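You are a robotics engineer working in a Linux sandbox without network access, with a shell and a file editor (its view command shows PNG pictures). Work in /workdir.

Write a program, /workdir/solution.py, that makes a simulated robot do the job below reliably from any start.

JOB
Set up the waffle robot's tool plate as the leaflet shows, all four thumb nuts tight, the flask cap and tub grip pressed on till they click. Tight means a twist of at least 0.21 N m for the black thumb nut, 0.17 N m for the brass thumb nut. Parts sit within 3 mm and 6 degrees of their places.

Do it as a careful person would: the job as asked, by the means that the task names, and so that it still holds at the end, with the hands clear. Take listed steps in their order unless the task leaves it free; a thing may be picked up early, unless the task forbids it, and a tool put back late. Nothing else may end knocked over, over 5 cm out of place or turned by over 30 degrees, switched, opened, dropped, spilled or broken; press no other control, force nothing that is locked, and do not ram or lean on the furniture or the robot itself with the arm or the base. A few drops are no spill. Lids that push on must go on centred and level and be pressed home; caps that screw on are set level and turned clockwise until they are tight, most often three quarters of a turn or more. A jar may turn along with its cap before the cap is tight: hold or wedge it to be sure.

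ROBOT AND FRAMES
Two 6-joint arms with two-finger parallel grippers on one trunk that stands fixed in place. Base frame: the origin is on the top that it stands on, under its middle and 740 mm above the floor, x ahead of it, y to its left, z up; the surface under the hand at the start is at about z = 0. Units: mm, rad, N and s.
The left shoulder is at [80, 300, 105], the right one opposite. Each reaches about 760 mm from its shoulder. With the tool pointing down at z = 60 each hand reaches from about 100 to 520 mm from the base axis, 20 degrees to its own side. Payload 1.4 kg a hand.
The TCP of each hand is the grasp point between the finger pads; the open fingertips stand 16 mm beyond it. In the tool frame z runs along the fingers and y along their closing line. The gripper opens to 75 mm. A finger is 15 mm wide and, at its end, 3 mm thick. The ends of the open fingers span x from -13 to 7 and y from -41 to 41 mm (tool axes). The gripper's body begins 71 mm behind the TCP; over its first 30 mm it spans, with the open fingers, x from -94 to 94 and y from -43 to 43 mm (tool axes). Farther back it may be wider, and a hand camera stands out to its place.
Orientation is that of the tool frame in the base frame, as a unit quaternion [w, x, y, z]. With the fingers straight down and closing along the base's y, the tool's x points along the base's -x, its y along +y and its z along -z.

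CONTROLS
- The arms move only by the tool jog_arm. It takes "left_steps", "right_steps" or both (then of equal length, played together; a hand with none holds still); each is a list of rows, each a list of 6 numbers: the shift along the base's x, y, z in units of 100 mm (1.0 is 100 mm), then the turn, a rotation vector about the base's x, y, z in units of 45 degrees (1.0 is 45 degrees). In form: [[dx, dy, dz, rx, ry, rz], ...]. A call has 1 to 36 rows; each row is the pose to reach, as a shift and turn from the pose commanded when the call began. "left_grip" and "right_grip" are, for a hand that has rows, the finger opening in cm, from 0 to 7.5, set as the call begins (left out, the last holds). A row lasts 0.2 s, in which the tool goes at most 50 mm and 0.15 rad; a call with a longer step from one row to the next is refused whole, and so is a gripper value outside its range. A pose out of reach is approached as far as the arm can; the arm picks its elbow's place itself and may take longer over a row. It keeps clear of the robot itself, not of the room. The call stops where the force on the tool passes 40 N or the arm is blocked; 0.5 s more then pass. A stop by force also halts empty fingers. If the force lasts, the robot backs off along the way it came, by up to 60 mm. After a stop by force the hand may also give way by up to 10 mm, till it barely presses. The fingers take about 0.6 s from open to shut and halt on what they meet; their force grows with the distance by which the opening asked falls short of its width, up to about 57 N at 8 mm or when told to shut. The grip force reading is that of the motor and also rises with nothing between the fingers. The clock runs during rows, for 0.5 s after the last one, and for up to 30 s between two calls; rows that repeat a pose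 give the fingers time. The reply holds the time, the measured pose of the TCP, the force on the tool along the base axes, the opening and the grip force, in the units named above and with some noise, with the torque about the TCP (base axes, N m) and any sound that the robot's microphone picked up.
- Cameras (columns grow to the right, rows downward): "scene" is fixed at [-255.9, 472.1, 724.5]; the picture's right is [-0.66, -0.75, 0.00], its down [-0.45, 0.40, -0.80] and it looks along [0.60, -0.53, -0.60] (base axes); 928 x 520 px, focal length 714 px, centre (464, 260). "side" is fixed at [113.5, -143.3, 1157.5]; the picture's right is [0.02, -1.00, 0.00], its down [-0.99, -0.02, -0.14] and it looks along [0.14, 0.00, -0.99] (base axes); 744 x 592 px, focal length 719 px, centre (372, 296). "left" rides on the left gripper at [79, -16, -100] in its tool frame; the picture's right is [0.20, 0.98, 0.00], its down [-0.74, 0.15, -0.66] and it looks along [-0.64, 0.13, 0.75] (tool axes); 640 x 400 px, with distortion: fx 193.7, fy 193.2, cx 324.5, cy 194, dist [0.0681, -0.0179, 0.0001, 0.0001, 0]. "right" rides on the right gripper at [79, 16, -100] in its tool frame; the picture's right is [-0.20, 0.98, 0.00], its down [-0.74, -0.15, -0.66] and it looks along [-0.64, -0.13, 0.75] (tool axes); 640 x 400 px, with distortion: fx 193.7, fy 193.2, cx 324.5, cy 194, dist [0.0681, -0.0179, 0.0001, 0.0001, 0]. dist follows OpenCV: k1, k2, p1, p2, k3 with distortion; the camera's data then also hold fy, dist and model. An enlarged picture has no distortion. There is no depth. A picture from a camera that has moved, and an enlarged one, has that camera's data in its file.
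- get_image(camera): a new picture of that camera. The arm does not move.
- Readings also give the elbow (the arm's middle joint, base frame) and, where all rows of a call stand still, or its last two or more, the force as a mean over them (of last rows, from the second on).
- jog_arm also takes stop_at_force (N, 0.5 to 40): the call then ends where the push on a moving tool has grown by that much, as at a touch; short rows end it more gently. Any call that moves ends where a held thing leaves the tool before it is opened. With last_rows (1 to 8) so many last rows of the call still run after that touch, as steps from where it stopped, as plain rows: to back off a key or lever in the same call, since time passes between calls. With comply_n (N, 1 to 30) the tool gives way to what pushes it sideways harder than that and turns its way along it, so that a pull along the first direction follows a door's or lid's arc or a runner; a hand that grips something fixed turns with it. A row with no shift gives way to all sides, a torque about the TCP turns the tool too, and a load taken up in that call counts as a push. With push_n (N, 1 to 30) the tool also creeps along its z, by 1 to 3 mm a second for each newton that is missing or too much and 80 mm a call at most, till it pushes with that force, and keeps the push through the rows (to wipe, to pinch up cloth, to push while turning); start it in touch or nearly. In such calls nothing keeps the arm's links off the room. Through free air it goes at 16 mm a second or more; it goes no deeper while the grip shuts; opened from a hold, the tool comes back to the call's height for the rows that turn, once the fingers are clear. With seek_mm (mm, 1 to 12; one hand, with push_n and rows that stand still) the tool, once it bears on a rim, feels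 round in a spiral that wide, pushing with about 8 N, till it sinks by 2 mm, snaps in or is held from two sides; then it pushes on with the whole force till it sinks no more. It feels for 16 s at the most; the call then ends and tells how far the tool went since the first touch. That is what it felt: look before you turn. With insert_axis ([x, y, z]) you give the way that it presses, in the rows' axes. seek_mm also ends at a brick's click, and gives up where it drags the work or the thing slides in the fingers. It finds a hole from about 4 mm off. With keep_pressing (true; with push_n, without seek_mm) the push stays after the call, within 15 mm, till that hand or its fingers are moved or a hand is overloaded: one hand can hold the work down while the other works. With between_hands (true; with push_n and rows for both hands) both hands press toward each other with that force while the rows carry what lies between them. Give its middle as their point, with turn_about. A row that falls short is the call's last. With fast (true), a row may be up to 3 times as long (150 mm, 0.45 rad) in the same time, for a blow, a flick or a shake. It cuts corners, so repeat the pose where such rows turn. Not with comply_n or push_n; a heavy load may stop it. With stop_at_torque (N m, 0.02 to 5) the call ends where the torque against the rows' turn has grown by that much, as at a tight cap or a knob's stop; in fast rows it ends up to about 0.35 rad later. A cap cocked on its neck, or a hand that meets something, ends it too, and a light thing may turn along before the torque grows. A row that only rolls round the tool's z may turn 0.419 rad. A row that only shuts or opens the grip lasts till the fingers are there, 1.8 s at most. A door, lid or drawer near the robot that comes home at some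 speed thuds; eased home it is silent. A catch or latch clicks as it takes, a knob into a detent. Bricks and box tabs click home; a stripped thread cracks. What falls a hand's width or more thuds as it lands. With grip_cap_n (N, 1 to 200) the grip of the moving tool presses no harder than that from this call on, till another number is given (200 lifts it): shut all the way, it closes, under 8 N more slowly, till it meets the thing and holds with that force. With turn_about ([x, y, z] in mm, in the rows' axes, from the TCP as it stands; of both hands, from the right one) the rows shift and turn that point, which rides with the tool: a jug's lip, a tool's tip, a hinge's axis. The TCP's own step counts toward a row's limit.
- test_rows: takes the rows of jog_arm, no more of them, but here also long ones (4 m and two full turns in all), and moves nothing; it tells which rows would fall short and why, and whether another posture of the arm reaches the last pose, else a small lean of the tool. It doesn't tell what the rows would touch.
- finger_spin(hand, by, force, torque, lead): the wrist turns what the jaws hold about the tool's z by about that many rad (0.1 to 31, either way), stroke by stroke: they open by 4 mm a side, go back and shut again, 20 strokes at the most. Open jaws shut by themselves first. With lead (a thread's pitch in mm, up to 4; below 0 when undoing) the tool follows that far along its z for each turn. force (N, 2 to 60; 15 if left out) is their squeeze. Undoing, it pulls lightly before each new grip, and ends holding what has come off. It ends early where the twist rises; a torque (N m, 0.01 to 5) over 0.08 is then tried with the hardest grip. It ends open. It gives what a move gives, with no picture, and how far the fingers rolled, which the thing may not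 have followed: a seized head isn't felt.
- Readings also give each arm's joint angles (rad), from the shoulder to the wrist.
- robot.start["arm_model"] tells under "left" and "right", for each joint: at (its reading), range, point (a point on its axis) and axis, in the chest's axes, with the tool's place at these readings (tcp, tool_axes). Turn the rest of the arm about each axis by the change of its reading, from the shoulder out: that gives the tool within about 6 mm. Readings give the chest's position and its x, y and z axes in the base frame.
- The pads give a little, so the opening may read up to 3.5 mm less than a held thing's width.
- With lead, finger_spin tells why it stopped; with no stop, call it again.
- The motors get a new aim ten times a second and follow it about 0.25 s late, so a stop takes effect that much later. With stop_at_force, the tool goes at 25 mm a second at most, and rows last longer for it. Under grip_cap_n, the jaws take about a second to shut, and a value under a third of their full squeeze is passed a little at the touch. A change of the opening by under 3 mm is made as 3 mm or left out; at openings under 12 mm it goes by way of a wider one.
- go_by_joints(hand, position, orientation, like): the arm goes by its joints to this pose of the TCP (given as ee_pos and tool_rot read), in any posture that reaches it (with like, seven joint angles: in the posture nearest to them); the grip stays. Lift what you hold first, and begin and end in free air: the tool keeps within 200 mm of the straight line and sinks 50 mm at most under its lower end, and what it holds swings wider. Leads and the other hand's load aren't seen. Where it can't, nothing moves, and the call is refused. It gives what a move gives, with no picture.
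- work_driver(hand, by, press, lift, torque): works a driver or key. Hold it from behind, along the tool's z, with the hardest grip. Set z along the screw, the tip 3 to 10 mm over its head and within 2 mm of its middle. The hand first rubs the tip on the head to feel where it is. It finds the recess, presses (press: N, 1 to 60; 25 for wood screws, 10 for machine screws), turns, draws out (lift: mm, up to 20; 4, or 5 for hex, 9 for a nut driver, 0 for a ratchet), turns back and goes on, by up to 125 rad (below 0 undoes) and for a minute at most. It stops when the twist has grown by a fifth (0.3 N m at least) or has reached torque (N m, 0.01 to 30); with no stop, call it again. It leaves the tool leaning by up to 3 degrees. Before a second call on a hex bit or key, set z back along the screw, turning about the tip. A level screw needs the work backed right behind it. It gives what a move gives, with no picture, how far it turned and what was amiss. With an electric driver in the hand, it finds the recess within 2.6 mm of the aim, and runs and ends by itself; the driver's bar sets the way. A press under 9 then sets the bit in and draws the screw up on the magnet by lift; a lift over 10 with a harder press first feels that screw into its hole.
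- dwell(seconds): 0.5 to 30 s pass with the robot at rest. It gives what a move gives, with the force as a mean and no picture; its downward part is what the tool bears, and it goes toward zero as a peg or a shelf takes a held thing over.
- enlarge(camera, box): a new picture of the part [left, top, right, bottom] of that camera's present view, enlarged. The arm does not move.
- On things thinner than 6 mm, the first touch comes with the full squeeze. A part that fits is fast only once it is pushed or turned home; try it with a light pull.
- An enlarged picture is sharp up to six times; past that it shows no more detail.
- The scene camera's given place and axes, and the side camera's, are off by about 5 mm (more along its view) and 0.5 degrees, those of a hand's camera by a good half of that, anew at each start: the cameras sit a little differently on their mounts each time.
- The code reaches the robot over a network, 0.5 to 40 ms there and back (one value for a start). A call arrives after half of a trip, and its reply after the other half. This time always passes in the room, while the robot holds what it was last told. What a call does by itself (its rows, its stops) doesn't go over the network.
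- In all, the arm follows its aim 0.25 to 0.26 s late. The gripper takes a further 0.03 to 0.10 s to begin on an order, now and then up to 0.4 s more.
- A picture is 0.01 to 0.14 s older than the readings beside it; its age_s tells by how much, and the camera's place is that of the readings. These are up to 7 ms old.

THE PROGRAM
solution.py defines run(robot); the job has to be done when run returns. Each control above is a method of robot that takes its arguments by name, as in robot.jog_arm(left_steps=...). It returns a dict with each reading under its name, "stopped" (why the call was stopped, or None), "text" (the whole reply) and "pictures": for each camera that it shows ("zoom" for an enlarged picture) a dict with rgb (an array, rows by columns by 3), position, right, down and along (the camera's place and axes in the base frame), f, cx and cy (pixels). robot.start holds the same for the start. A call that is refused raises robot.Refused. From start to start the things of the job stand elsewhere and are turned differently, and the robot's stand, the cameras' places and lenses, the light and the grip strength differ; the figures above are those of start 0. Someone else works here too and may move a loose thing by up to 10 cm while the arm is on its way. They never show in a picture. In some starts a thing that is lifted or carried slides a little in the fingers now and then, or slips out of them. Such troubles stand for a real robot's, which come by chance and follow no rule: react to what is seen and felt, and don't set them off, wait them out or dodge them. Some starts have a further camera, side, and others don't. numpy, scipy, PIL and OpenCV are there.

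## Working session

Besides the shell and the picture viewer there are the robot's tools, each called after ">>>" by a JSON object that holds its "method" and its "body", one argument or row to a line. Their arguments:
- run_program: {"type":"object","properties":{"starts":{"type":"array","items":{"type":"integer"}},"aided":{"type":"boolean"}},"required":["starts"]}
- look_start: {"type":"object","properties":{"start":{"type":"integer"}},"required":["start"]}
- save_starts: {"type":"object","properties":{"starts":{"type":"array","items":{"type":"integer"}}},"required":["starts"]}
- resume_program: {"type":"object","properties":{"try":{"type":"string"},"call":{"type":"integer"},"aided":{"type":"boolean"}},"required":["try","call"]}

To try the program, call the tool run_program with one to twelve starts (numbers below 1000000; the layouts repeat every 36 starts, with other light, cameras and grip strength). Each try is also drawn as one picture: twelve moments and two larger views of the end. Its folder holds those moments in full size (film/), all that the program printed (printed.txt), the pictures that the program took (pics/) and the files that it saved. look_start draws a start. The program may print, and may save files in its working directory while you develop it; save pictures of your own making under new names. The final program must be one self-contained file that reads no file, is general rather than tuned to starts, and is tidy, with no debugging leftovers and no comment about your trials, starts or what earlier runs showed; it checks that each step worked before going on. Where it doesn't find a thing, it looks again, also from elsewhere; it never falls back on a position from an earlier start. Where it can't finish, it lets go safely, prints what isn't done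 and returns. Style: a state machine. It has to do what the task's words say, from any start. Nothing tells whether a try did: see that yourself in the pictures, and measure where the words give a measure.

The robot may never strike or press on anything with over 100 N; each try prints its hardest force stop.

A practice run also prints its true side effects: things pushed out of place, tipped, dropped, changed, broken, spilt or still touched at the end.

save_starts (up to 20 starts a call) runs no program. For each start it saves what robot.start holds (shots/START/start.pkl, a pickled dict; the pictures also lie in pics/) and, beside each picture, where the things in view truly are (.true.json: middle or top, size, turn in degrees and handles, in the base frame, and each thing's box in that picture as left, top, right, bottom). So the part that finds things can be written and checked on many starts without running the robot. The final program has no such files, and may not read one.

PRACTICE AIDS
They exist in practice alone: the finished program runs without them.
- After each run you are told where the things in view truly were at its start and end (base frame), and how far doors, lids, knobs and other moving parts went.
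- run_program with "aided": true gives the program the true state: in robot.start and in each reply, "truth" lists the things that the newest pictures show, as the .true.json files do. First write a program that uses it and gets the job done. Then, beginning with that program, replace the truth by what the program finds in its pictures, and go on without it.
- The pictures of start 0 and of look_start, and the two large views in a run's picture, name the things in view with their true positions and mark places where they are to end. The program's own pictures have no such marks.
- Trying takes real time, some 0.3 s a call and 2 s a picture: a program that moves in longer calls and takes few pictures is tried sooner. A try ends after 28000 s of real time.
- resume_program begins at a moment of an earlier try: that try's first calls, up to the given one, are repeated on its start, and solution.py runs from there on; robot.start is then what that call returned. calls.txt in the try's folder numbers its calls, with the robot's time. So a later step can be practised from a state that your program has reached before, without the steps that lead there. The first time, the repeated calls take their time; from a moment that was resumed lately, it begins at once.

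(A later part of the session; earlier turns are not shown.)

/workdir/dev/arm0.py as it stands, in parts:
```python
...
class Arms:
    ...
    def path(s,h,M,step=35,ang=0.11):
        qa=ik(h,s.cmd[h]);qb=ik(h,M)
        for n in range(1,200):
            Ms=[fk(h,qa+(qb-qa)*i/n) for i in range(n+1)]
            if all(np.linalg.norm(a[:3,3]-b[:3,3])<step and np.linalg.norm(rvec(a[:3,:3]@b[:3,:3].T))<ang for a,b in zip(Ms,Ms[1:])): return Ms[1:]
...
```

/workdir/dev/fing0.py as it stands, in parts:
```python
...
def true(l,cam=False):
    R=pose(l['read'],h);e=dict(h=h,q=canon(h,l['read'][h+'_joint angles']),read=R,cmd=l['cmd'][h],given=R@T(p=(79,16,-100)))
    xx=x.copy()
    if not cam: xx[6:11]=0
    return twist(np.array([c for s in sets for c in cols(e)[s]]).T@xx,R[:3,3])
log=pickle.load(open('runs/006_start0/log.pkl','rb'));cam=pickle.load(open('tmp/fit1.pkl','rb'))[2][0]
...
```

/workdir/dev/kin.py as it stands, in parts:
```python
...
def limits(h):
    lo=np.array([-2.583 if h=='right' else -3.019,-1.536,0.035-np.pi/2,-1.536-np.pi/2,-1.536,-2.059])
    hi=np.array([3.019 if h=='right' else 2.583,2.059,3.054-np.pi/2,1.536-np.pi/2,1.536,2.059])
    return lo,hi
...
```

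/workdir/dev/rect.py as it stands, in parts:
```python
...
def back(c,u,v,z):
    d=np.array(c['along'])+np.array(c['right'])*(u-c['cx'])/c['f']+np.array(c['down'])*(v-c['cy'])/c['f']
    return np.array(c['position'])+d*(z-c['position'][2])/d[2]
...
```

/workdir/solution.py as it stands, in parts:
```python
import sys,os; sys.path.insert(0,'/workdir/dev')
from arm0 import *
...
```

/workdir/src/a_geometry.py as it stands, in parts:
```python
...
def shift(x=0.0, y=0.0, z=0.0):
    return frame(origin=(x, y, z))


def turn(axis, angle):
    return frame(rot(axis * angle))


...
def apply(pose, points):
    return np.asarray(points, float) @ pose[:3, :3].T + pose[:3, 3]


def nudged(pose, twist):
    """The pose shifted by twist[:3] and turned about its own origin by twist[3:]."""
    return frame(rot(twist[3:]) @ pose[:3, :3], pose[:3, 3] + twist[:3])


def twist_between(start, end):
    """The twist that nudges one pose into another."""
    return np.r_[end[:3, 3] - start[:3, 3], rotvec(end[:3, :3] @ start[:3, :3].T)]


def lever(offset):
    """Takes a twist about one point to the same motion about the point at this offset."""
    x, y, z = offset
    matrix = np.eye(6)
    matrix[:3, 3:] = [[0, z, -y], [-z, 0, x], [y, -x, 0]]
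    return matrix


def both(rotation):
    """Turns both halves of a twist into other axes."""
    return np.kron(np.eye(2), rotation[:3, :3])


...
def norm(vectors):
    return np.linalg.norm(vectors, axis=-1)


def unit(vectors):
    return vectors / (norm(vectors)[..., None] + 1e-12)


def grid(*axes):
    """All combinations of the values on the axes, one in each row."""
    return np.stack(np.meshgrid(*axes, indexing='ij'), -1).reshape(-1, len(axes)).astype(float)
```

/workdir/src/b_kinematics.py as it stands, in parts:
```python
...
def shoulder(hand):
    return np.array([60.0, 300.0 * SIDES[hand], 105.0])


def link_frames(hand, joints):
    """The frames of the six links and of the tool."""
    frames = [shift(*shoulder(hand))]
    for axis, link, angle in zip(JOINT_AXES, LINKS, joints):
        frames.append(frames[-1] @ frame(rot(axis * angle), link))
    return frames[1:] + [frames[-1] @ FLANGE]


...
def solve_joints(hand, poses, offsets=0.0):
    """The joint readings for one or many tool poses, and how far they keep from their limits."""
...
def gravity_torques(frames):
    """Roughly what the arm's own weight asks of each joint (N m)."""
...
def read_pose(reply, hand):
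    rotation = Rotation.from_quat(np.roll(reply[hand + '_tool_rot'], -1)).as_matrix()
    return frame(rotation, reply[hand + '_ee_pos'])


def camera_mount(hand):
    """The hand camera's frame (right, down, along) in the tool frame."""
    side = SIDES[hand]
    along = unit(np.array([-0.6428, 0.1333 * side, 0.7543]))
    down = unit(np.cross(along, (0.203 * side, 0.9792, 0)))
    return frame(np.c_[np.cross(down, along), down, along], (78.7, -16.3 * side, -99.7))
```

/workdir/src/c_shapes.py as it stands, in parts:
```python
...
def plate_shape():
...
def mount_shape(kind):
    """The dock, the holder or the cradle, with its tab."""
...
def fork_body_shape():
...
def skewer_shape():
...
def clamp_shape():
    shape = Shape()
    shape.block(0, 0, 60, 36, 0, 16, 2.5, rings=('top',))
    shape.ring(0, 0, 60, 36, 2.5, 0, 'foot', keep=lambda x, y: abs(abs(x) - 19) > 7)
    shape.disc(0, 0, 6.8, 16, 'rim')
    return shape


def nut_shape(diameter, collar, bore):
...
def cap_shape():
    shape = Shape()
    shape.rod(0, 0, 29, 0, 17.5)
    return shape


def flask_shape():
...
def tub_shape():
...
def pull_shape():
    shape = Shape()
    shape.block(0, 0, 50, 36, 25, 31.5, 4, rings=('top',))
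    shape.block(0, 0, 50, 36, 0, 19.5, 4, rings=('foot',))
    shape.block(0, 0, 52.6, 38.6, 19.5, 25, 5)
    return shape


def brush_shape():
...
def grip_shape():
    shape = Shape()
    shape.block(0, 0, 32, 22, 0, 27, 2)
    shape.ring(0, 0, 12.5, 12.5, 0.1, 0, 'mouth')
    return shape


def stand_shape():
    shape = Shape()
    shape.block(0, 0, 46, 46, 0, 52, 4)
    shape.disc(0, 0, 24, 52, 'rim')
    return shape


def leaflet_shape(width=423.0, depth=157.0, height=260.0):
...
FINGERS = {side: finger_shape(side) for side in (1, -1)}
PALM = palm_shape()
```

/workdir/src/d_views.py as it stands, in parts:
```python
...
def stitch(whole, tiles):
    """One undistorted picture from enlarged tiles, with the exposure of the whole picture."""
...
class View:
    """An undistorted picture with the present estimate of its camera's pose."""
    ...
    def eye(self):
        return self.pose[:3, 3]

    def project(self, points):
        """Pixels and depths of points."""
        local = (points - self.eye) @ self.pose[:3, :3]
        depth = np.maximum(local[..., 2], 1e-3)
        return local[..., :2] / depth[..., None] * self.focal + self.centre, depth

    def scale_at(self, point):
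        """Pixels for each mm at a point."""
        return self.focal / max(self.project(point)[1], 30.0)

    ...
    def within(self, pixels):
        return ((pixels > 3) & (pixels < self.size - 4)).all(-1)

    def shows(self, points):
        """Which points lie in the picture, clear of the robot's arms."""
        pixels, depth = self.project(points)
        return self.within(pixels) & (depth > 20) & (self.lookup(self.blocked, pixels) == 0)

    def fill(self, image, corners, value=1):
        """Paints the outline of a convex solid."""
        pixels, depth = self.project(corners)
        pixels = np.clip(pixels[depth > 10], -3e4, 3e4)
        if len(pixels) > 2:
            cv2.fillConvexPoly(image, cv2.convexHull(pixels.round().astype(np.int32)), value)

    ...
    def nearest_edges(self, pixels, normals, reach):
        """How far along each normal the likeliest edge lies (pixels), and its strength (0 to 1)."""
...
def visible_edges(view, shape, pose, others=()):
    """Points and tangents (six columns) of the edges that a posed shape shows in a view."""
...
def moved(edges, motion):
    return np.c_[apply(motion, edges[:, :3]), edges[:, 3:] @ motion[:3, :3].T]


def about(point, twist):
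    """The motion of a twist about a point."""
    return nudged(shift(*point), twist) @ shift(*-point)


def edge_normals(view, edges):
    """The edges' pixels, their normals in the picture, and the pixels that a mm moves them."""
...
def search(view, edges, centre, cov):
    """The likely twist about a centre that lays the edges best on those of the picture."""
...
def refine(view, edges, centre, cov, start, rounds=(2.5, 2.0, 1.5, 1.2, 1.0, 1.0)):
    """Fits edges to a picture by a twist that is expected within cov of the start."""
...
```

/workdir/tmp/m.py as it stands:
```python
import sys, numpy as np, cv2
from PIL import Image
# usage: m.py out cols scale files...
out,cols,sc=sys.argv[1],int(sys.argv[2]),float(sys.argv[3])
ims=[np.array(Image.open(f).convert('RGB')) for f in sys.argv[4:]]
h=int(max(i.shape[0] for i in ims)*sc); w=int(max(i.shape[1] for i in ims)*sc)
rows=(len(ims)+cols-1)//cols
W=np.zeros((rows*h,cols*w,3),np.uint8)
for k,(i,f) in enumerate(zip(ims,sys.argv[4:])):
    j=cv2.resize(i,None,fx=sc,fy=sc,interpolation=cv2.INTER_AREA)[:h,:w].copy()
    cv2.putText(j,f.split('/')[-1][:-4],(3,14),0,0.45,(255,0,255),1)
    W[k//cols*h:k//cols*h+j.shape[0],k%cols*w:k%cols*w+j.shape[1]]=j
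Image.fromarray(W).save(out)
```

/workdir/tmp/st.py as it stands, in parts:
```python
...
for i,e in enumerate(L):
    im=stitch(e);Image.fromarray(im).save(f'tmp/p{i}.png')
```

```bash
cd /workdir; cat > src/f_world.py <<'E'
from e_parts import *

# ------------------------------------------------------------------------------------- world
# The filter's state holds, for each arm, the errors named below, for each fixed camera a twist,
# and for each body a twist about its origin, in the axes of the table or of the hand holding it.

OFFSET, SLOP, FLEX, PLAY, BASE, MOUNT = (slice(6 * i, 6 * i + 6) for i in range(6))
SLOP_SIZE = np.array([0.13, 0.05, 0.06, 0.08, 0.1, 0.1]) * DEG
SLOP_TRAVEL = np.array([2, 15, 15, 10, 3, 3]) * DEG
ARM_ERRORS = np.r_[np.full(6, 2.5 * DEG), SLOP_SIZE, np.array([0, 0.05, 0.07, 0.15, 0.15, 0]) * DEG,
                   np.array([0, 0, 0, 0.15, 0.15, 0.1]) * DEG, 6, 6, 6, 0.4 * DEG, 0.4 * DEG, 0,
                   2.5, 2.5, 2.5, np.full(3, 0.3 * DEG)]
CAMERA_ERRORS = np.r_[6, 6, 6, np.full(3, 0.6 * DEG)]


def spread(across, up, tilt, yaw):
    """Standard deviations of a twist, from mm and degrees."""
    return np.array([across, across, up, tilt * DEG, tilt * DEG, yaw * DEG])


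@dataclass(eq=False)
class Body:
    kind: Kind
    slot: slice
    local: np.ndarray = None  # its pose on the table or in the hand; None while it is not found
    hand: str = None
    misses: int = 0  # pictures in a row that should have shown it and did not
    loose: bool = False  # it may have moved since it was last seen
    fitted: bool = False


class World:
    """What is known of the bodies' poses and of the robot's errors."""

    def __init__(self, fixed_cameras, joints):
        sizes = [ARM_ERRORS] * 2 + [CAMERA_ERRORS] * len(fixed_cameras)
        ends = np.cumsum([len(size) for size in sizes]).tolist()
        self.slots = {name: slice(start, end)
                      for name, start, end in zip([*SIDES, *fixed_cameras], [0] + ends, ends)}
        kinds = [kind for kind in KINDS.values() for _ in range(kind.count)]
        self.bodies = [Body(kind, slice(ends[-1] + 6 * i, ends[-1] + 6 * i + 6))
                       for i, kind in enumerate(kinds)]
        self.errors = np.zeros(ends[-1])
        self.cov = np.diag(np.r_[np.concatenate(sizes), np.zeros(6 * len(kinds))] ** 2)
        self.joints = dict(joints)

    def named(self, name):
        return [body for body in self.bodies if body.kind.name == name]

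    def found(self):
        return [body for body in self.bodies if body.local is not None]

    def follow(self, hand, joints):
        """Takes new joint readings; the slop of a joint that has moved is partly forgotten."""
        kept = np.exp(-abs(joints - self.joints[hand]) / SLOP_TRAVEL)
        index = np.arange(len(self.cov))[self.slots[hand]][SLOP]
        self.errors[index] *= kept
        self.cov[index] *= kept[:, None]
        self.cov[:, index] *= kept
        self.cov[index, index] += (1 - kept ** 2) * SLOP_SIZE ** 2
        self.joints[hand] = joints

    def joint_errors(self, hand, joints):
        errors = self.errors[self.slots[hand]]
        torques = gravity_torques(link_frames(hand, joints + errors[OFFSET]))
        loads = np.array([np.ones(6), np.ones(6), torques, np.tanh(torques / 0.05)])
        return (errors[:24].reshape(4, 6) * loads).sum(0), loads

    def base(self, hand):
        return about(shoulder(hand), self.errors[self.slots[hand]][BASE])

    def links(self, hand, joints=None):
        """The true frames of an arm's links and tool."""
        joints = self.joints[hand] if joints is None else joints
        return self.base(hand) @ link_frames(hand, joints + self.joint_errors(hand, joints)[0])

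    def tool(self, hand, joints=None):
        return self.links(hand, joints)[-1]

    def solve(self, hand, poses):
        """The joint readings for true tool poses, roughly, and their distance from the limits."""
        offsets = self.errors[self.slots[hand]][OFFSET]
        return solve_joints(hand, inv(self.base(hand)) @ poses, offsets)

    def readings_for(self, hand, pose):
        """The joint readings at which the tool truly has this pose."""
        joints = self.solve(hand, pose)[0]
        offsets = self.errors[self.slots[hand]][OFFSET]
        return joints + offsets - self.joint_errors(hand, joints)[0]

    def _tool_rows(self, hand, joints, point):
        """How the state moves a point that rides with the tool."""
        frames = self.links(hand, joints)
        axes = np.einsum('jab,jb->ja', frames[:6, :3, :3], JOINT_AXES)
        by_joint = np.c_[np.cross(axes, point - frames[:6, :3, 3]), axes].T
        rows = np.zeros((6, len(self.cov)))
        own = rows[:, self.slots[hand]]
        own[:, :24] = np.hstack([by_joint * load for load in self.joint_errors(hand, joints)[1]])
        own[:, BASE] = lever(point - shoulder(hand))
        return frames[-1], rows

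    def _camera_rows(self, view, point):
        errors = self.errors[self.slots[view.camera]]
        if view.camera not in SIDES:
            pose, rows = nudged(view.given, errors), np.zeros((6, len(self.cov)))
            rows[:, self.slots[view.camera]] = lever(point - pose[:3, 3])
            return pose, rows
        tool, rows = self._tool_rows(view.camera, view.joints, point)
        pose = tool @ nudged(camera_mount(view.camera), errors[MOUNT])
        rows[:, self.slots[view.camera]][:, MOUNT] = lever(point - pose[:3, 3]) @ both(tool)
        return pose, rows

    def _body_rows(self, body, point):
        tool, rows = np.eye(4), np.zeros((6, len(self.cov)))
        if body.hand:
            tool, rows = self._tool_rows(body.hand, self.joints[body.hand], point)
        rows[:, body.slot] = lever(point - apply(tool, body.local[:3, 3])) @ both(tool)
        return rows

    def pose(self, body):
        return self.tool(body.hand) @ body.local if body.hand else body.local

    def aim(self, view):
        """Gives a view the best estimate of its camera's pose."""
        view.pose = self._camera_rows(view, np.zeros(3))[0]

    def _define(self, body, local, rows, deviations):
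        """Gives a body a new pose that depends on the state as the rows say."""
        shared = rows @ self.cov
        own = shared @ rows.T + np.diag(deviations ** 2)
        self.cov[body.slot], self.cov[:, body.slot] = shared, shared.T
        self.cov[body.slot, body.slot] = own
        body.local, body.misses, body.loose = local, 0, True

    def put(self, body, pose, deviations, beside=None):
        """Sets a body on the table, or relative to another body."""
        rows = self._body_rows(beside, pose[:3, 3]) if beside else np.zeros((6, len(self.cov)))
        body.hand = None
        self._define(body, pose, rows, deviations * body.kind.freedom)

    def take(self, body, hand, pose, deviations):
        """Makes a body, which is at this pose, ride with a hand."""
        tool, tool_rows = self._tool_rows(hand, self.joints[hand], pose[:3, 3])
        rows = both(tool).T @ (self._body_rows(body, pose[:3, 3]) - tool_rows)
        body.hand = hand
        self._define(body, inv(tool) @ pose, rows, deviations)

    def loosen(self, body, deviations):
        self.cov[body.slot, body.slot] += np.diag(deviations ** 2)
        body.loose = True

    def _correct(self, change):
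        self.errors += change[:len(self.errors)]
        for body in self.found():
            body.local = nudged(body.local, change[body.slot])

    def _sight_rows(self, view, body):
        """A body's pose, and how the state moves its middle relative to a camera."""
        pose = self.pose(body)
        middle = apply(pose, body.kind.shape.middle)
        view.pose, camera_rows = self._camera_rows(view, middle)
        return pose, middle, self._body_rows(body, middle) - camera_rows

    def _absorb(self, view, body, fit, gate):
        """Updates the state with a fit, unless the surprise is beyond the gate."""
        shape, (pose, middle, rows) = body.kind.shape, self._sight_rows(view, body)
        seen = inv(view.pose) @ fit.motion @ pose @ shift(*shape.middle)
        sight = middle - view.eye
        bias = np.diag(np.r_[np.full(3, 0.08), np.full(3, 0.12 / shape.radius)] ** 2)
        bias[:3, :3] += np.outer(sight, sight) * (0.15 / shape.radius) ** 2
        damping = np.linalg.inv(np.eye(6) + fit.information @ bias)
        information, pull = damping @ fit.information, damping @ fit.pull
        total = np.zeros(len(self.cov))
        for attempt in range(3):
            gap = twist_between(pose @ shift(*shape.middle), view.pose @ seen) + rows @ total
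            wanted = pull + information @ gap
            shared = self.cov @ rows.T
            expected = rows @ shared
            gain = np.linalg.inv(np.eye(6) + information @ expected)
            if attempt == 0:
                answer = gain @ wanted
                rest = gap - expected @ answer
                if answer @ expected @ answer + rest @ information @ rest + 2 * rest @ pull > gate:
                    return False
            change = shared @ gain @ wanted - total
            self._correct(change)
            total += change
            pose, middle, rows = self._sight_rows(view, body)
            if abs(change[:len(self.errors)]).max() < 0.5:
                break
        self.cov -= shared @ gain @ information @ shared.T
        self.cov = (self.cov + self.cov.T) / 2
        return True

    def shown_edges(self, view, body):
        others = [(other.kind.shape, self.pose(other)) for other in self.found() if other is not body]
        return visible_edges(view, body.kind.shape, self.pose(body), others)

    def observe(self, view):
        """Refines everything with a picture. Tells how well it showed each body in it."""
        self.aim(view)
        edges = {body: self.shown_edges(view, body) for body in self.found()}
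        in_view = sorted((body for body in edges if len(edges[body]) >= 20),
                         key=lambda body: (body.loose, body.hand is not None, -len(edges[body])))
        first = {body: self.pose(body) for body in in_view}
        settled = [body for body in in_view if not body.loose and not body.hand]
        together = None
        if settled:
            _, middle, rows = self._sight_rows(view, settled[0])
            pooled = np.vstack([edges[body] for body in settled])
            together = about(middle, search(view, pooled, middle, rows @ self.cov @ rows.T))
        supports = {}
        for body in in_view:
            now = moved(edges[body], self.pose(body) @ inv(first[body]))
            supports[body] = self._measure(view, body, now, together if body in settled else None)
            if supports[body] >= body.kind.support:
                together = None
        return supports

    def _measure(self, view, body, edges, motion):
        """Fits one body. If it is not where it should be, looks whether it has moved a little."""
        pose, middle, rows = self._sight_rows(view, body)
        cov = rows @ self.cov @ rows.T + np.diag((spread(0.2, 0.2, 0.1, 0.1) * body.kind.freedom) ** 2)
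        if motion is None:
            start = search(view, edges, middle, cov)
        else:
            start = twist_between(shift(*middle), motion @ shift(*middle))
        fit = refine(view, edges, middle, cov, start)
        if fit.support >= body.kind.support and self._absorb(view, body, fit, 30):
            body.misses, body.loose = 0, False
            return fit.support
        jolt = (spread(2, 2, 5, 5) if body.hand else spread(3, 0.5, 0.5, 4)) * body.kind.freedom
        if not body.kind.fixed:
            cov += both(self.tool(body.hand)) @ np.diag(jolt ** 2) @ both(self.tool(body.hand)).T \
                if body.hand else np.diag(jolt ** 2)
            again = refine(view, edges, middle, cov, search(view, edges, middle, cov))
            if again.support >= max(body.kind.support + 0.1, fit.support - 0.02):
                self.loosen(body, jolt)
                if self._absorb(view, body, again, 60):
                    body.misses, body.loose = 0, False
                    return again.support
        whole = len(body.kind.shape.edges(apply(inv(pose), view.eye))[0])
        body.misses += len(edges) > 0.6 * whole and view.scale_at(middle) > 0.7
        return min(fit.support, body.kind.support - 0.01)
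E
cat > src/e_parts.py <<'E'
from d_views import *

# ------------------------------------------------------------------------------------- parts


@dataclass(eq=False)
class Kind:
    name: str
    shape: Shape
    count: int = 1
    folds: int = 1  # how many times it looks the same in a turn; 0 if it is round
    fixed: bool = False
    support: float = 0.45  # the share of its edges that a picture must show

    @property
    def freedom(self):
        return np.array([1, 1, 1, 1, 1, 1 if self.folds else 0.01])


KINDS = {kind.name: kind for kind in (
    Kind('plate', plate_shape(), fixed=True),
    Kind('leaflet', leaflet_shape(), fixed=True),
    Kind('stand', stand_shape(), folds=4, fixed=True),
    Kind('cradle', mount_shape('cradle')),
    Kind('holder', mount_shape('holder')),
    Kind('dock', mount_shape('dock')),
    Kind('nut', nut_shape(28, 19, 8.7), count=3, folds=0),
    Kind('body', fork_body_shape(), folds=2),
    Kind('skewer', skewer_shape(), count=2),
    Kind('clamp', clamp_shape(), folds=2),
    Kind('brass', nut_shape(24, 18, 6.6), folds=0),
    Kind('tub', tub_shape()),
    Kind('flask', flask_shape(), folds=0),
    Kind('grip', grip_shape(), folds=2),
    Kind('cap', cap_shape(), folds=0),
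    Kind('brush', brush_shape(), folds=0),
    Kind('pull', pull_shape(), folds=2),
)}
E
cat >> src/d_views.py <<'E'


def ball_points(centre, radius):
    return centre + radius * unit(grid(*[(-1, 0, 1)] * 3))


def block_robot(view, links):
    """Marks where the arms (their links' frames, by hand) and the camera pole hide the table."""
    rods = [((0, 0, 0), (0, 0, 60), 60), ((0, 0, 60), (-300, 0, 800), 35)]
    for hand, frames in links.items():
        yaw, upper, elbow, pitch, swing, roll, tool = frames[:, :3, 3]
        rods += [(yaw * (1, 1, 0), yaw, 48), (upper, elbow, 55)]
        if hand != view.camera:
            knee = apply(frames[2], (20, 0, 60))
            rods += [(elbow, knee, 60), (knee, pitch, 45), (pitch, swing, 50),
                     (swing, apply(frames[4], (90, 0, 0)), 40),
                     (roll, apply(frames[6], (-44, 0, -75)), 50),
                     (apply(frames[6], (-30, -45, -60)), apply(frames[6], (-30, 45, -60)), 50),
                     (apply(frames[6], (0, -25, -10)), apply(frames[6], (0, 25, -10)), 30),
                     (apply(frames[6], (0, 0, -115)), apply(frames[6], (88, 0, -111)), 32)]
    for start, end, radius in rods:
        stops = np.linspace(start, end, 5)
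        for pair in zip(stops, stops[1:]):
            view.fill(view.blocked, np.vstack([ball_points(stop, radius) for stop in pair]))
E
cat > dev/data.py <<'E'
import sys,glob,json,pickle,os,time
sys.path.insert(0,'/workdir/src')
from f_world import *
from PIL import Image
np.set_printoptions(precision=2,suppress=True,linewidth=200)
NAMES={'fork dock':('dock',27.5),'flask holder':('holder',27.5),'tub cradle':('cradle',27.5),'fork body':('body',0),'fork skewer':('skewer',-44),'fork clamp':('clamp',0),'small flask':('flask',0),'small batter tub':('tub',0),'corded pull block':('pull',0),'oil brush':('brush',0),'black thumb nut':('nut',0),'brass thumb nut':('brass',0),'flask cap':('cap',0)}
def truth(st):
    out={}
    for f in glob.glob(f'/workdir/shots/{st%36}/pics/*.true.json'):
        for t in json.load(open(f))['things']:
            if t['name'] not in NAMES: continue
            n,dy=NAMES[t['name']];out[n,tuple(t['centre'])]=shift(*t['centre'][:2],0)@turn(Z,t['yaw']*DEG)@shift(y=dy)
    return [(k[0],M) for k,M in out.items()]
def load(st):
    f=f'/workdir/tmp/sv_{st}.pkl'
    if not os.path.exists(f):
        L=pickle.load(open(glob.glob(f'/workdir/runs/00[78]_start{st}/log.pkl')[0],'rb'))
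        pickle.dump([dict(cam=e['cam'],pic=stitch(e['base'],e['tiles']),read=e['read']) for e in L],open(f,'wb'))
    return pickle.load(open(f,'rb'))
def mkview(w,e):
    v=View(e['cam'],e['pic'])
    for h in SIDES: w.follow(h,solve_joints(h,v.given@inv(camera_mount(h)) if h==e['cam'] else read_pose(e['read'],h))[0])
    if v.camera in SIDES:
        v.joints=w.joints[v.camera];back=inv(nudged(camera_mount(v.camera),w.errors[w.slots[v.camera]][MOUNT]))
        v.screens=[(PALM,back)]+[(FINGERS[s],back@shift(y=s*37.5)) for s in (1,-1)]
    w.aim(v);block_robot(v,{h:w.links(h) for h in SIDES});return v
def newworld(L): return World([e['cam'] for e in L if e['cam'] not in SIDES],{h:np.zeros(6) for h in SIDES})
def draw(w,v,sc=1,extra=()):
    im=(255*(v.rgb/255.)**.8).astype(np.uint8);im[v.blocked>0]=im[v.blocked>0]*(.7,.7,1)
    im=cv2.resize(im,None,fx=sc,fy=sc,interpolation=cv2.INTER_CUBIC)
    def dots(P,c):
        u,z=v.project(P)
        for p in u[(z>10)&v.within(u)]: cv2.circle(im,tuple(int(round(x*16)) for x in (p+.5)*sc-.5),12,c,-1,cv2.LINE_AA,4)
    for b in w.found(): dots(w.shown_edges(v,b)[:,:3],(0,255,255) if not b.misses else (255,0,255))
    for sh,M in v.screens:
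        for s in sh.solids:
            u,z=v.project(apply(v.pose@M,s));u=u[z>10]
            if len(u)>2: cv2.polylines(im,[cv2.convexHull((np.clip(u,-1e4,1e4)*sc).astype(np.int32))],True,(0,255,0),1)
    for P in extra: dots(P,(255,0,0))
    return im
def save(im,f): Image.fromarray(im).save(f)
STARTS=list(range(14))
E
cat > tmp/t.py <<'E'
import sys; sys.path.insert(0,'/workdir/dev')
from data import *
for st in map(int,sys.argv[1:]):
    L=load(st);w=newworld(L)
    for n,M in truth(st):
        b=[b for b in w.named(n) if b.local is None][0];w.put(b,M,spread(.4,.05,.05,.5));b.loose=False
    for i,e in enumerate(L):
        t=time.time();v=mkview(w,e);s=w.observe(v)
        print(st,i,e['cam'],f'{time.time()-t:.1f}s',' '.join(f'{b.kind.name}:{x:.2f}' for b,x in s.items()))
        save(draw(w,v),f'tmp/p{i}.png')
    for h in SIDES: e=w.errors[w.slots[h]];print(e[OFFSET]/DEG,e[BASE][:3],e[MOUNT][:3])
E
python3 tmp/t.py 7; python3 tmp/m.py tmp/a.png 2 0.7 tmp/p[4568].png
```

```text
7 0 scene 0.6s cradle:0.99 dock:0.97 holder:0.98 body:0.95 tub:0.78 pull:0.65 clamp:0.99 skewer:0.83 flask:0.66 skewer:0.92 brush:0.80 nut:0.98 nut:0.97 nut:0.94 cap:0.97 brass:0.96
7 1 side 0.9s cradle:0.99 holder:1.00 tub:0.88 pull:0.69 clamp:0.91 skewer:0.95 flask:0.73 skewer:0.83 brush:0.93 nut:0.95 nut:0.95 cap:0.99 brass:0.99 nut:0.93
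7 2 left 0.4s holder:0.96 pull:0.85 clamp:0.94 brush:0.89 flask:0.60 skewer:0.87 nut:0.77 nut:0.80 brass:0.87 cap:0.94 dock:0.95 tub:0.20
7 3 right 0.3s pull:0.73 brush:0.93 nut:0.74 brass:0.86 cap:0.94 tub:0.86 flask:0.66
7 4 left 0.3s dock:0.92 body:0.88 holder:0.99 skewer:0.94 skewer:0.79 nut:0.86 nut:0.95 clamp:0.91
7 5 right 0.2s cradle:0.94 pull:0.70 tub:0.82 brush:0.88 nut:0.94 cap:0.92 brass:0.91
7 6 left 0.2s flask:0.76 nut:0.93 nut:0.92 nut:0.95 cap:0.94 holder:0.99 brush:0.98
7 7 right 0.1s pull:0.77
7 8 left 0.2s cradle:0.98 brush:0.87 pull:0.78 nut:0.95 tub:0.87 brass:0.93 flask:0.70 cap:0.97 nut:0.95
7 9 right 0.0s 
[ 0.01  0.24  1.39 -0.03  0.37  0.88] [ 3.54 -0.62  0.81] [-4.32 -1.83  4.92]
[-0.14  0.91  0.1   0.7   1.08  2.86] [ 1.07 -0.42  0.83] [-0.98  0.69 -2.1 ]
```

View /workdir/tmp/a.png

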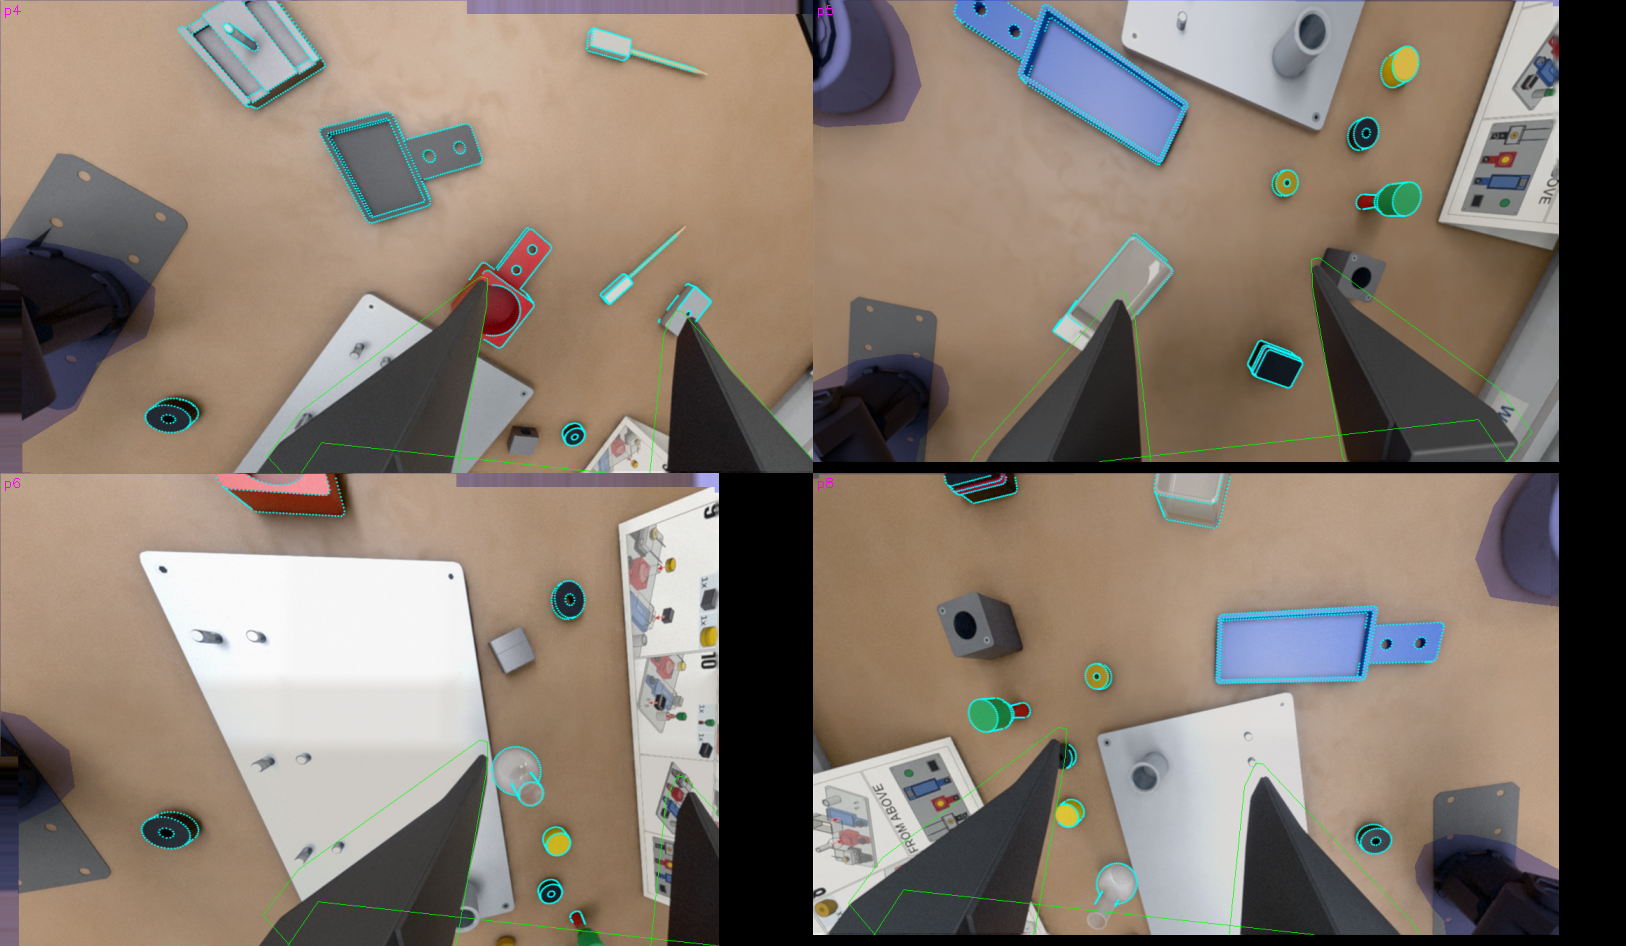

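```bash
cd /workdir; cat > tmp/k.py <<'E'
import sys; sys.path.insert(0,'/workdir/dev')
from data import *
L=pickle.load(open('runs/006_start0/log.pkl','rb'))
ims=[e['pic']['rgb'] for e in L if e['cam']=='right']
S=[e['pic']['rgb'] for e in L if e['cam']=='scene']
g=lambda a:(255*(a/255.)**.5).astype(np.uint8)
for i,a in enumerate([ims[0],ims[2],ims[4],cv2.resize(S[0],(640,397)),cv2.resize(S[2],(640,397)),cv2.resize(S[3],(640,397))]): save(g(a),f'tmp/p{i}.png')
E
python3 tmp/k.py; python3 tmp/m.py tmp/a.png 3 1 tmp/p[0-5].png; cat dev/fing0.py | head -30
```

```text
from fit0 import *
from cal0 import cols,apply1
sets=['off','camT','camR','baseT','baseR','gplay']
D=pickle.load(open('tmp/hand_0.pkl','rb'));h='right'
E=[e for e in D if e['h']==h];W=np.r_[[1/.3]*3,[1/np.radians(.1)]*3]
A=np.vstack([np.array([c for s in sets for c in cols(e)[s]]).T*W[:,None] for e in E]);y=[]
for e in E:
    X=e['cam']@inv(e['given']);c=e['read'][:3,3];y.append(np.r_[apply1(X,c)-c,rvec(X[:3,:3])]*W)
sig=np.concatenate([[{'off':2,'camT':3,'camR':.5,'baseT':5,'baseR':1}.get(s,1)]*len(cols(E[0])[s]) for s in sets])
x=np.linalg.solve(A.T@A+np.diag(1/sig**2),A.T@np.concatenate(y));print(x)
def true(l,cam=False):
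    R=pose(l['read'],h);e=dict(h=h,q=canon(h,l['read'][h+'_joint angles']),read=R,cmd=l['cmd'][h],given=R@T(p=(79,16,-100)))
    xx=x.copy()
    if not cam: xx[6:11]=0
    return twist(np.array([c for s in sets for c in cols(e)[s]]).T@xx,R[:3,3])
log=pickle.load(open('runs/006_start0/log.pkl','rb'));cam=pickle.load(open('tmp/fit1.pkl','rb'))[2][0]
def rect(l,axes,fixed,ra,rb,sc):
    v=View(l['pic']);v.pose=cam;M=true(l)@pose(l['read'],h)
    a=np.arange(ra[0],ra[1],1/sc);b=np.arange(rb[0],rb[1],1/sc);P=np.full((len(b),len(a),3),float(fixed));P[...,axes[0]]=a[None];P[...,axes[1]]=b[:,None]
    uv=v.project(apply(M,P))[0].astype(np.float32);im=cv2.remap((255*(v.rgb/255)**.6).astype(np.uint8),uv[...,0],uv[...,1],cv2.INTER_CUBIC)
    st=10 if sc>3 else 50
    for t in range(-300,300,st):
        if ra[0]<t<ra[1]: u=int((t-ra[0])*sc);im[::3,u]=(0,255,255);cv2.putText(im,str(t),(u-12,12),0,.4,(255,0,0),1)
        if rb[0]<t<rb[1]: u=int((t-rb[0])*sc);im[u,::3]=(0,255,255);cv2.putText(im,str(t),(0,u-2),0,.4,(255,0,0),1)
    return im
if __name__=='__main__':
    s=np.sign(apply(inv(pose(log[0]['read'],h)),cam[:3,3])[1])
    ims=[rect(log[2],(0,2),s*15,(-100,20),(-100,25),5.2),rect(log[6],(1,2),0,(-65,65),(-100,25),5.2),rect(log[1],(0,2),0,(-140,120),(-290,35),2)]
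    Image.fromarray(np.hstack([i[:650] for i in ims])).save('tmp/a.png')
```

View /workdir/tmp/a.png

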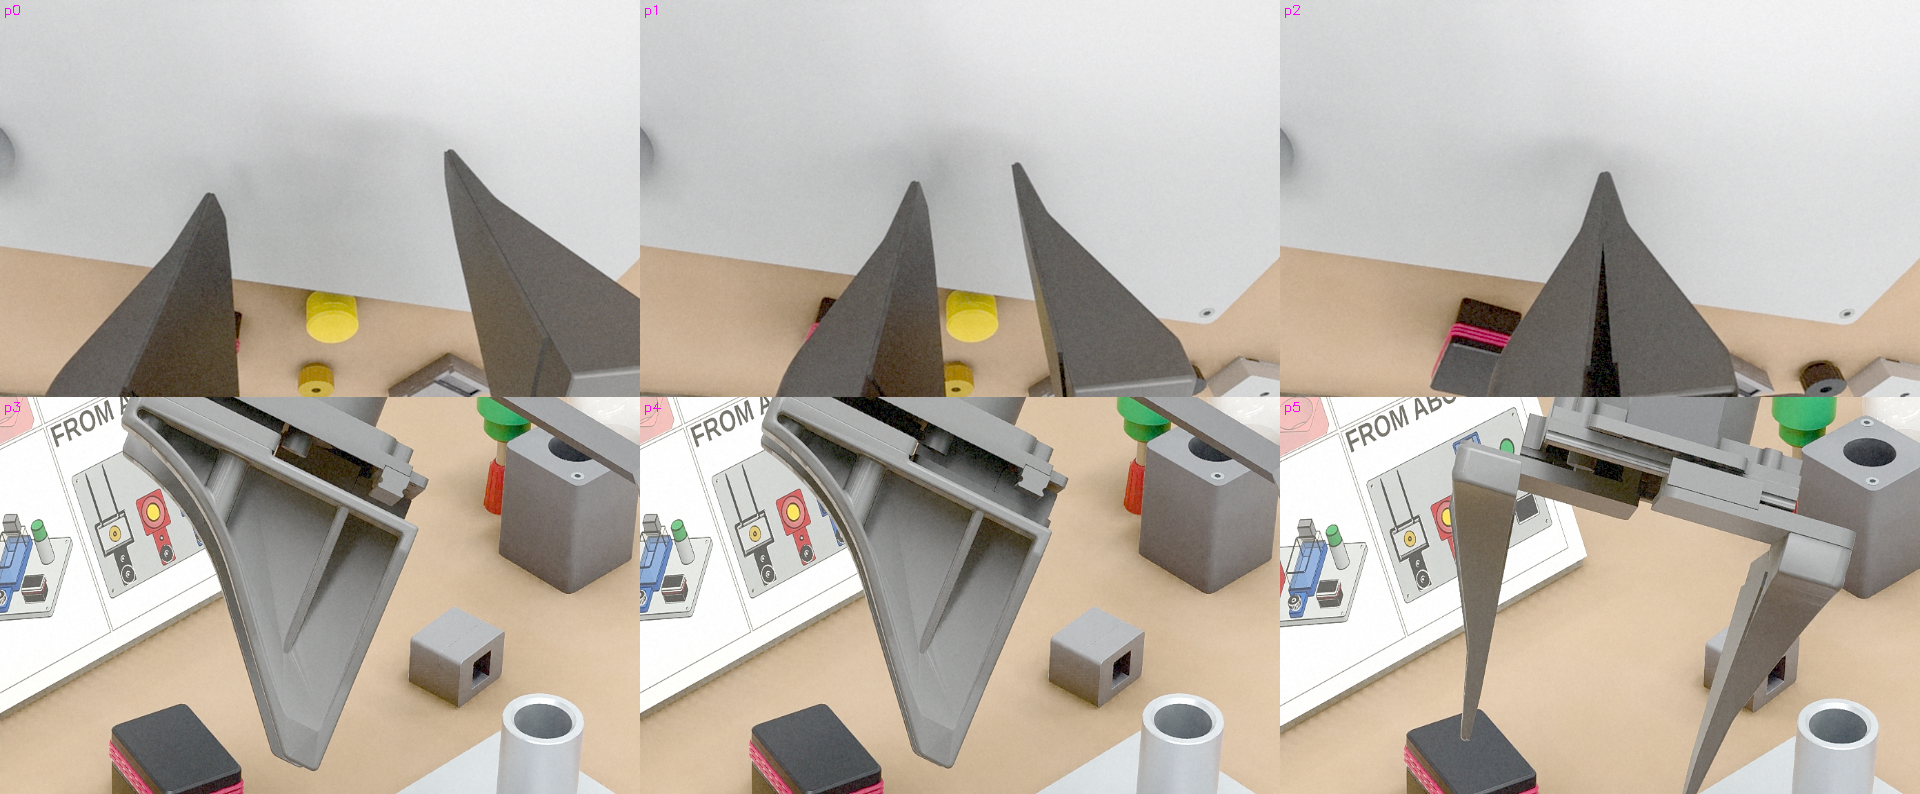

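```bash
cd /workdir; cat > dev/fing1.py <<'E'
from data import *
V0=np.array([(6.5,0,16.5),(6.5,2,16.5),(7,6,-8),(8.3,26,-52),(-6,0,16.5),(-40,0,-23)],float)
SEG=[(1,2,.08,.9),(2,3,.05,.8),(0,1,.3,.7),(0,4,.25,.85),(4,5,.08,.7)]
def model(V,gap,hand):
    E=[];W=[]
    for s in (1,-1):
        for a,b,lo,hi in SEG:
            if a in(0,4) and b>3 and (gap/2<25 and s*-SIDES[hand]>0 or gap<20): continue
            if (a,b)==(0,1) and gap<20: continue
            n=max(3,int(norm(V0[b]-V0[a])*(hi-lo)/1.0))
            for t in np.linspace(lo,hi,n):
                p=(V[a]*(1-t)+V[b]*t+(0,gap/2,0))*(1,s,1);E.append(np.r_[p,unit((V[b]-V[a])*(1,s,1))])
                w=np.zeros((3,18));w[:,3*a:3*a+3]=np.diag([1,s,1])*(1-t);w[:,3*b:3*b+3]=np.diag([1,s,1])*t;W.append(w)
    return np.array(E),np.array(W)
G=[]
for st in STARTS:
    L=load(st)
    for h in SIDES:
        vs=[]
        for e in [e for e in L if e['cam']==h][1:3]:
            p=dict(e['pic']);u0,v0=int(max(0,p['cx']-330)),int(max(0,p['cy']-120));p['rgb']=p['rgb'][v0:,u0:u0+700].copy();p['cx']-=u0;p['cy']-=v0;p.pop('blank');vs.append((View(h,p),75))
        if st==0 and h=='right': vs+=[(View(h,e['pic']),e['read']['right_finger_gap']) for e in pickle.load(open('runs/006_start0/log.pkl','rb')) if e['cam']==h]
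        G.append([h,np.zeros(6),vs,st])
V=V0.copy();ms=ARM_ERRORS[MOUNT]
for g in G:
    v,gap=g[2][0];v.pose=camera_mount(g[0]);E,_=model(V,gap,g[0]);c=v.eye.copy();g[1]=-search(v,E,c,np.diag(ms**2))
for R in (8,8,6,6,4,4,3,3,2,2,2):
    N=18+6*len(G);sig=np.r_[np.tile([1,1.5,1.5],6),np.tile(ms,len(G))];sig[[1,13,16]]=.1,.1,.5;sig[[0,2,12,14]]=.7;sig[[8,11,17]]=3
    x=np.r_[(V-V0).ravel(),np.concatenate([g[1] for g in G])];H=np.diag(1/sig**2);b=-x/sig**2;res=[]
    for i,(h,m,vs,st) in enumerate(G):
        for v,gap in vs:
            v.pose=nudged(camera_mount(h),m);E,W=model(V,gap,h);ok=v.shows(E[:,:3]);E=E[ok];W=W[ok]
            px,n,g=edge_normals(v,E);d,S=v.nearest_edges(px,n,R);w=S/(1+(d/(.35*R))**2)/.5**2/4
            J=np.zeros((len(E),N));J[:,:18]=np.einsum('na,nab->nb',g,W);J[:,18+6*i:24+6*i]=-np.c_[g,np.cross(E[:,:3]-v.eye,g)]
            H+=J.T@(J*w[:,None]);b+=J.T@(w*d);res.append(np.median(abs(d)))
    dx=np.linalg.solve(H,b);V+=dx[:18].reshape(6,3)
    for i,g in enumerate(G): g[1]=g[1]+dx[18+6*i:24+6*i]
print(V,np.round(res,1));M=np.array([np.r_[g[1][:3],g[1][3:]/DEG] for g in G]);print(M.mean(0),M.std(0));print(M[:2],M[14:16])
h,m,vs,_=G[1]
for k,(v,gap) in enumerate([vs[2],vs[4],vs[6]]):
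    im=cv2.resize((255*(v.rgb/255.)**.6).astype(np.uint8),None,fx=2,fy=2)
    for p in v.project(model(V,gap,h)[0][:,:3])[0]: cv2.circle(im,tuple(int(round(x*16)) for x in (p+.5)*2-.5),16,(255,0,0),-1,cv2.LINE_AA,4)
    save(im[250:,200:1150] if k==0 else im[250:,350:1000],f'tmp/p{k}.png')
E
python3 dev/fing1.py; python3 tmp/m.py tmp/a.png 3 .7 tmp/p[0-2].png
```

```text
[[  5.94   0.17  16.2 ]
 [  6.89   2.71  16.47]
 [  6.99   7.56 -11.41]
 [  7.24  24.99 -53.71]
 [ -5.34  -0.12  15.15]
 [-39.68   1.13 -24.2 ]] [0.1 0.1 0.2 0.1 0.1 0.1 0.1 0.1 0.7 0.1 0.1 0.1 0.1 0.1 0.1 0.1 0.1 0.1 0.1 0.1 0.1 0.1 0.1 0.1 0.1 0.1 0.1 0.1 0.1 0.1 0.2 0.1 0.1 0.1 0.1 0.1 0.2 0.1 0.1 0.1 0.1 0.1 0.1 0.1 0.1 0.1 0.1 0.1 0.1
 0.1 0.1 0.1 0.2 0.1 0.1 0.1 0.2 0.1 0.2 0.1 0.1]
[ 0.04 -0.45  0.91  0.    0.02 -0.06] [1.92 1.62 2.77 0.11 0.17 0.15]
[[ 0.35 -3.73 -0.17 -0.16 -0.13  0.05]
 [-2.5  -0.56  1.56 -0.   -0.15 -0.  ]] [[-4.21 -1.86  8.21  0.01  0.12 -0.09]
 [ 0.22  0.4   0.53  0.11  0.08 -0.2 ]]
```

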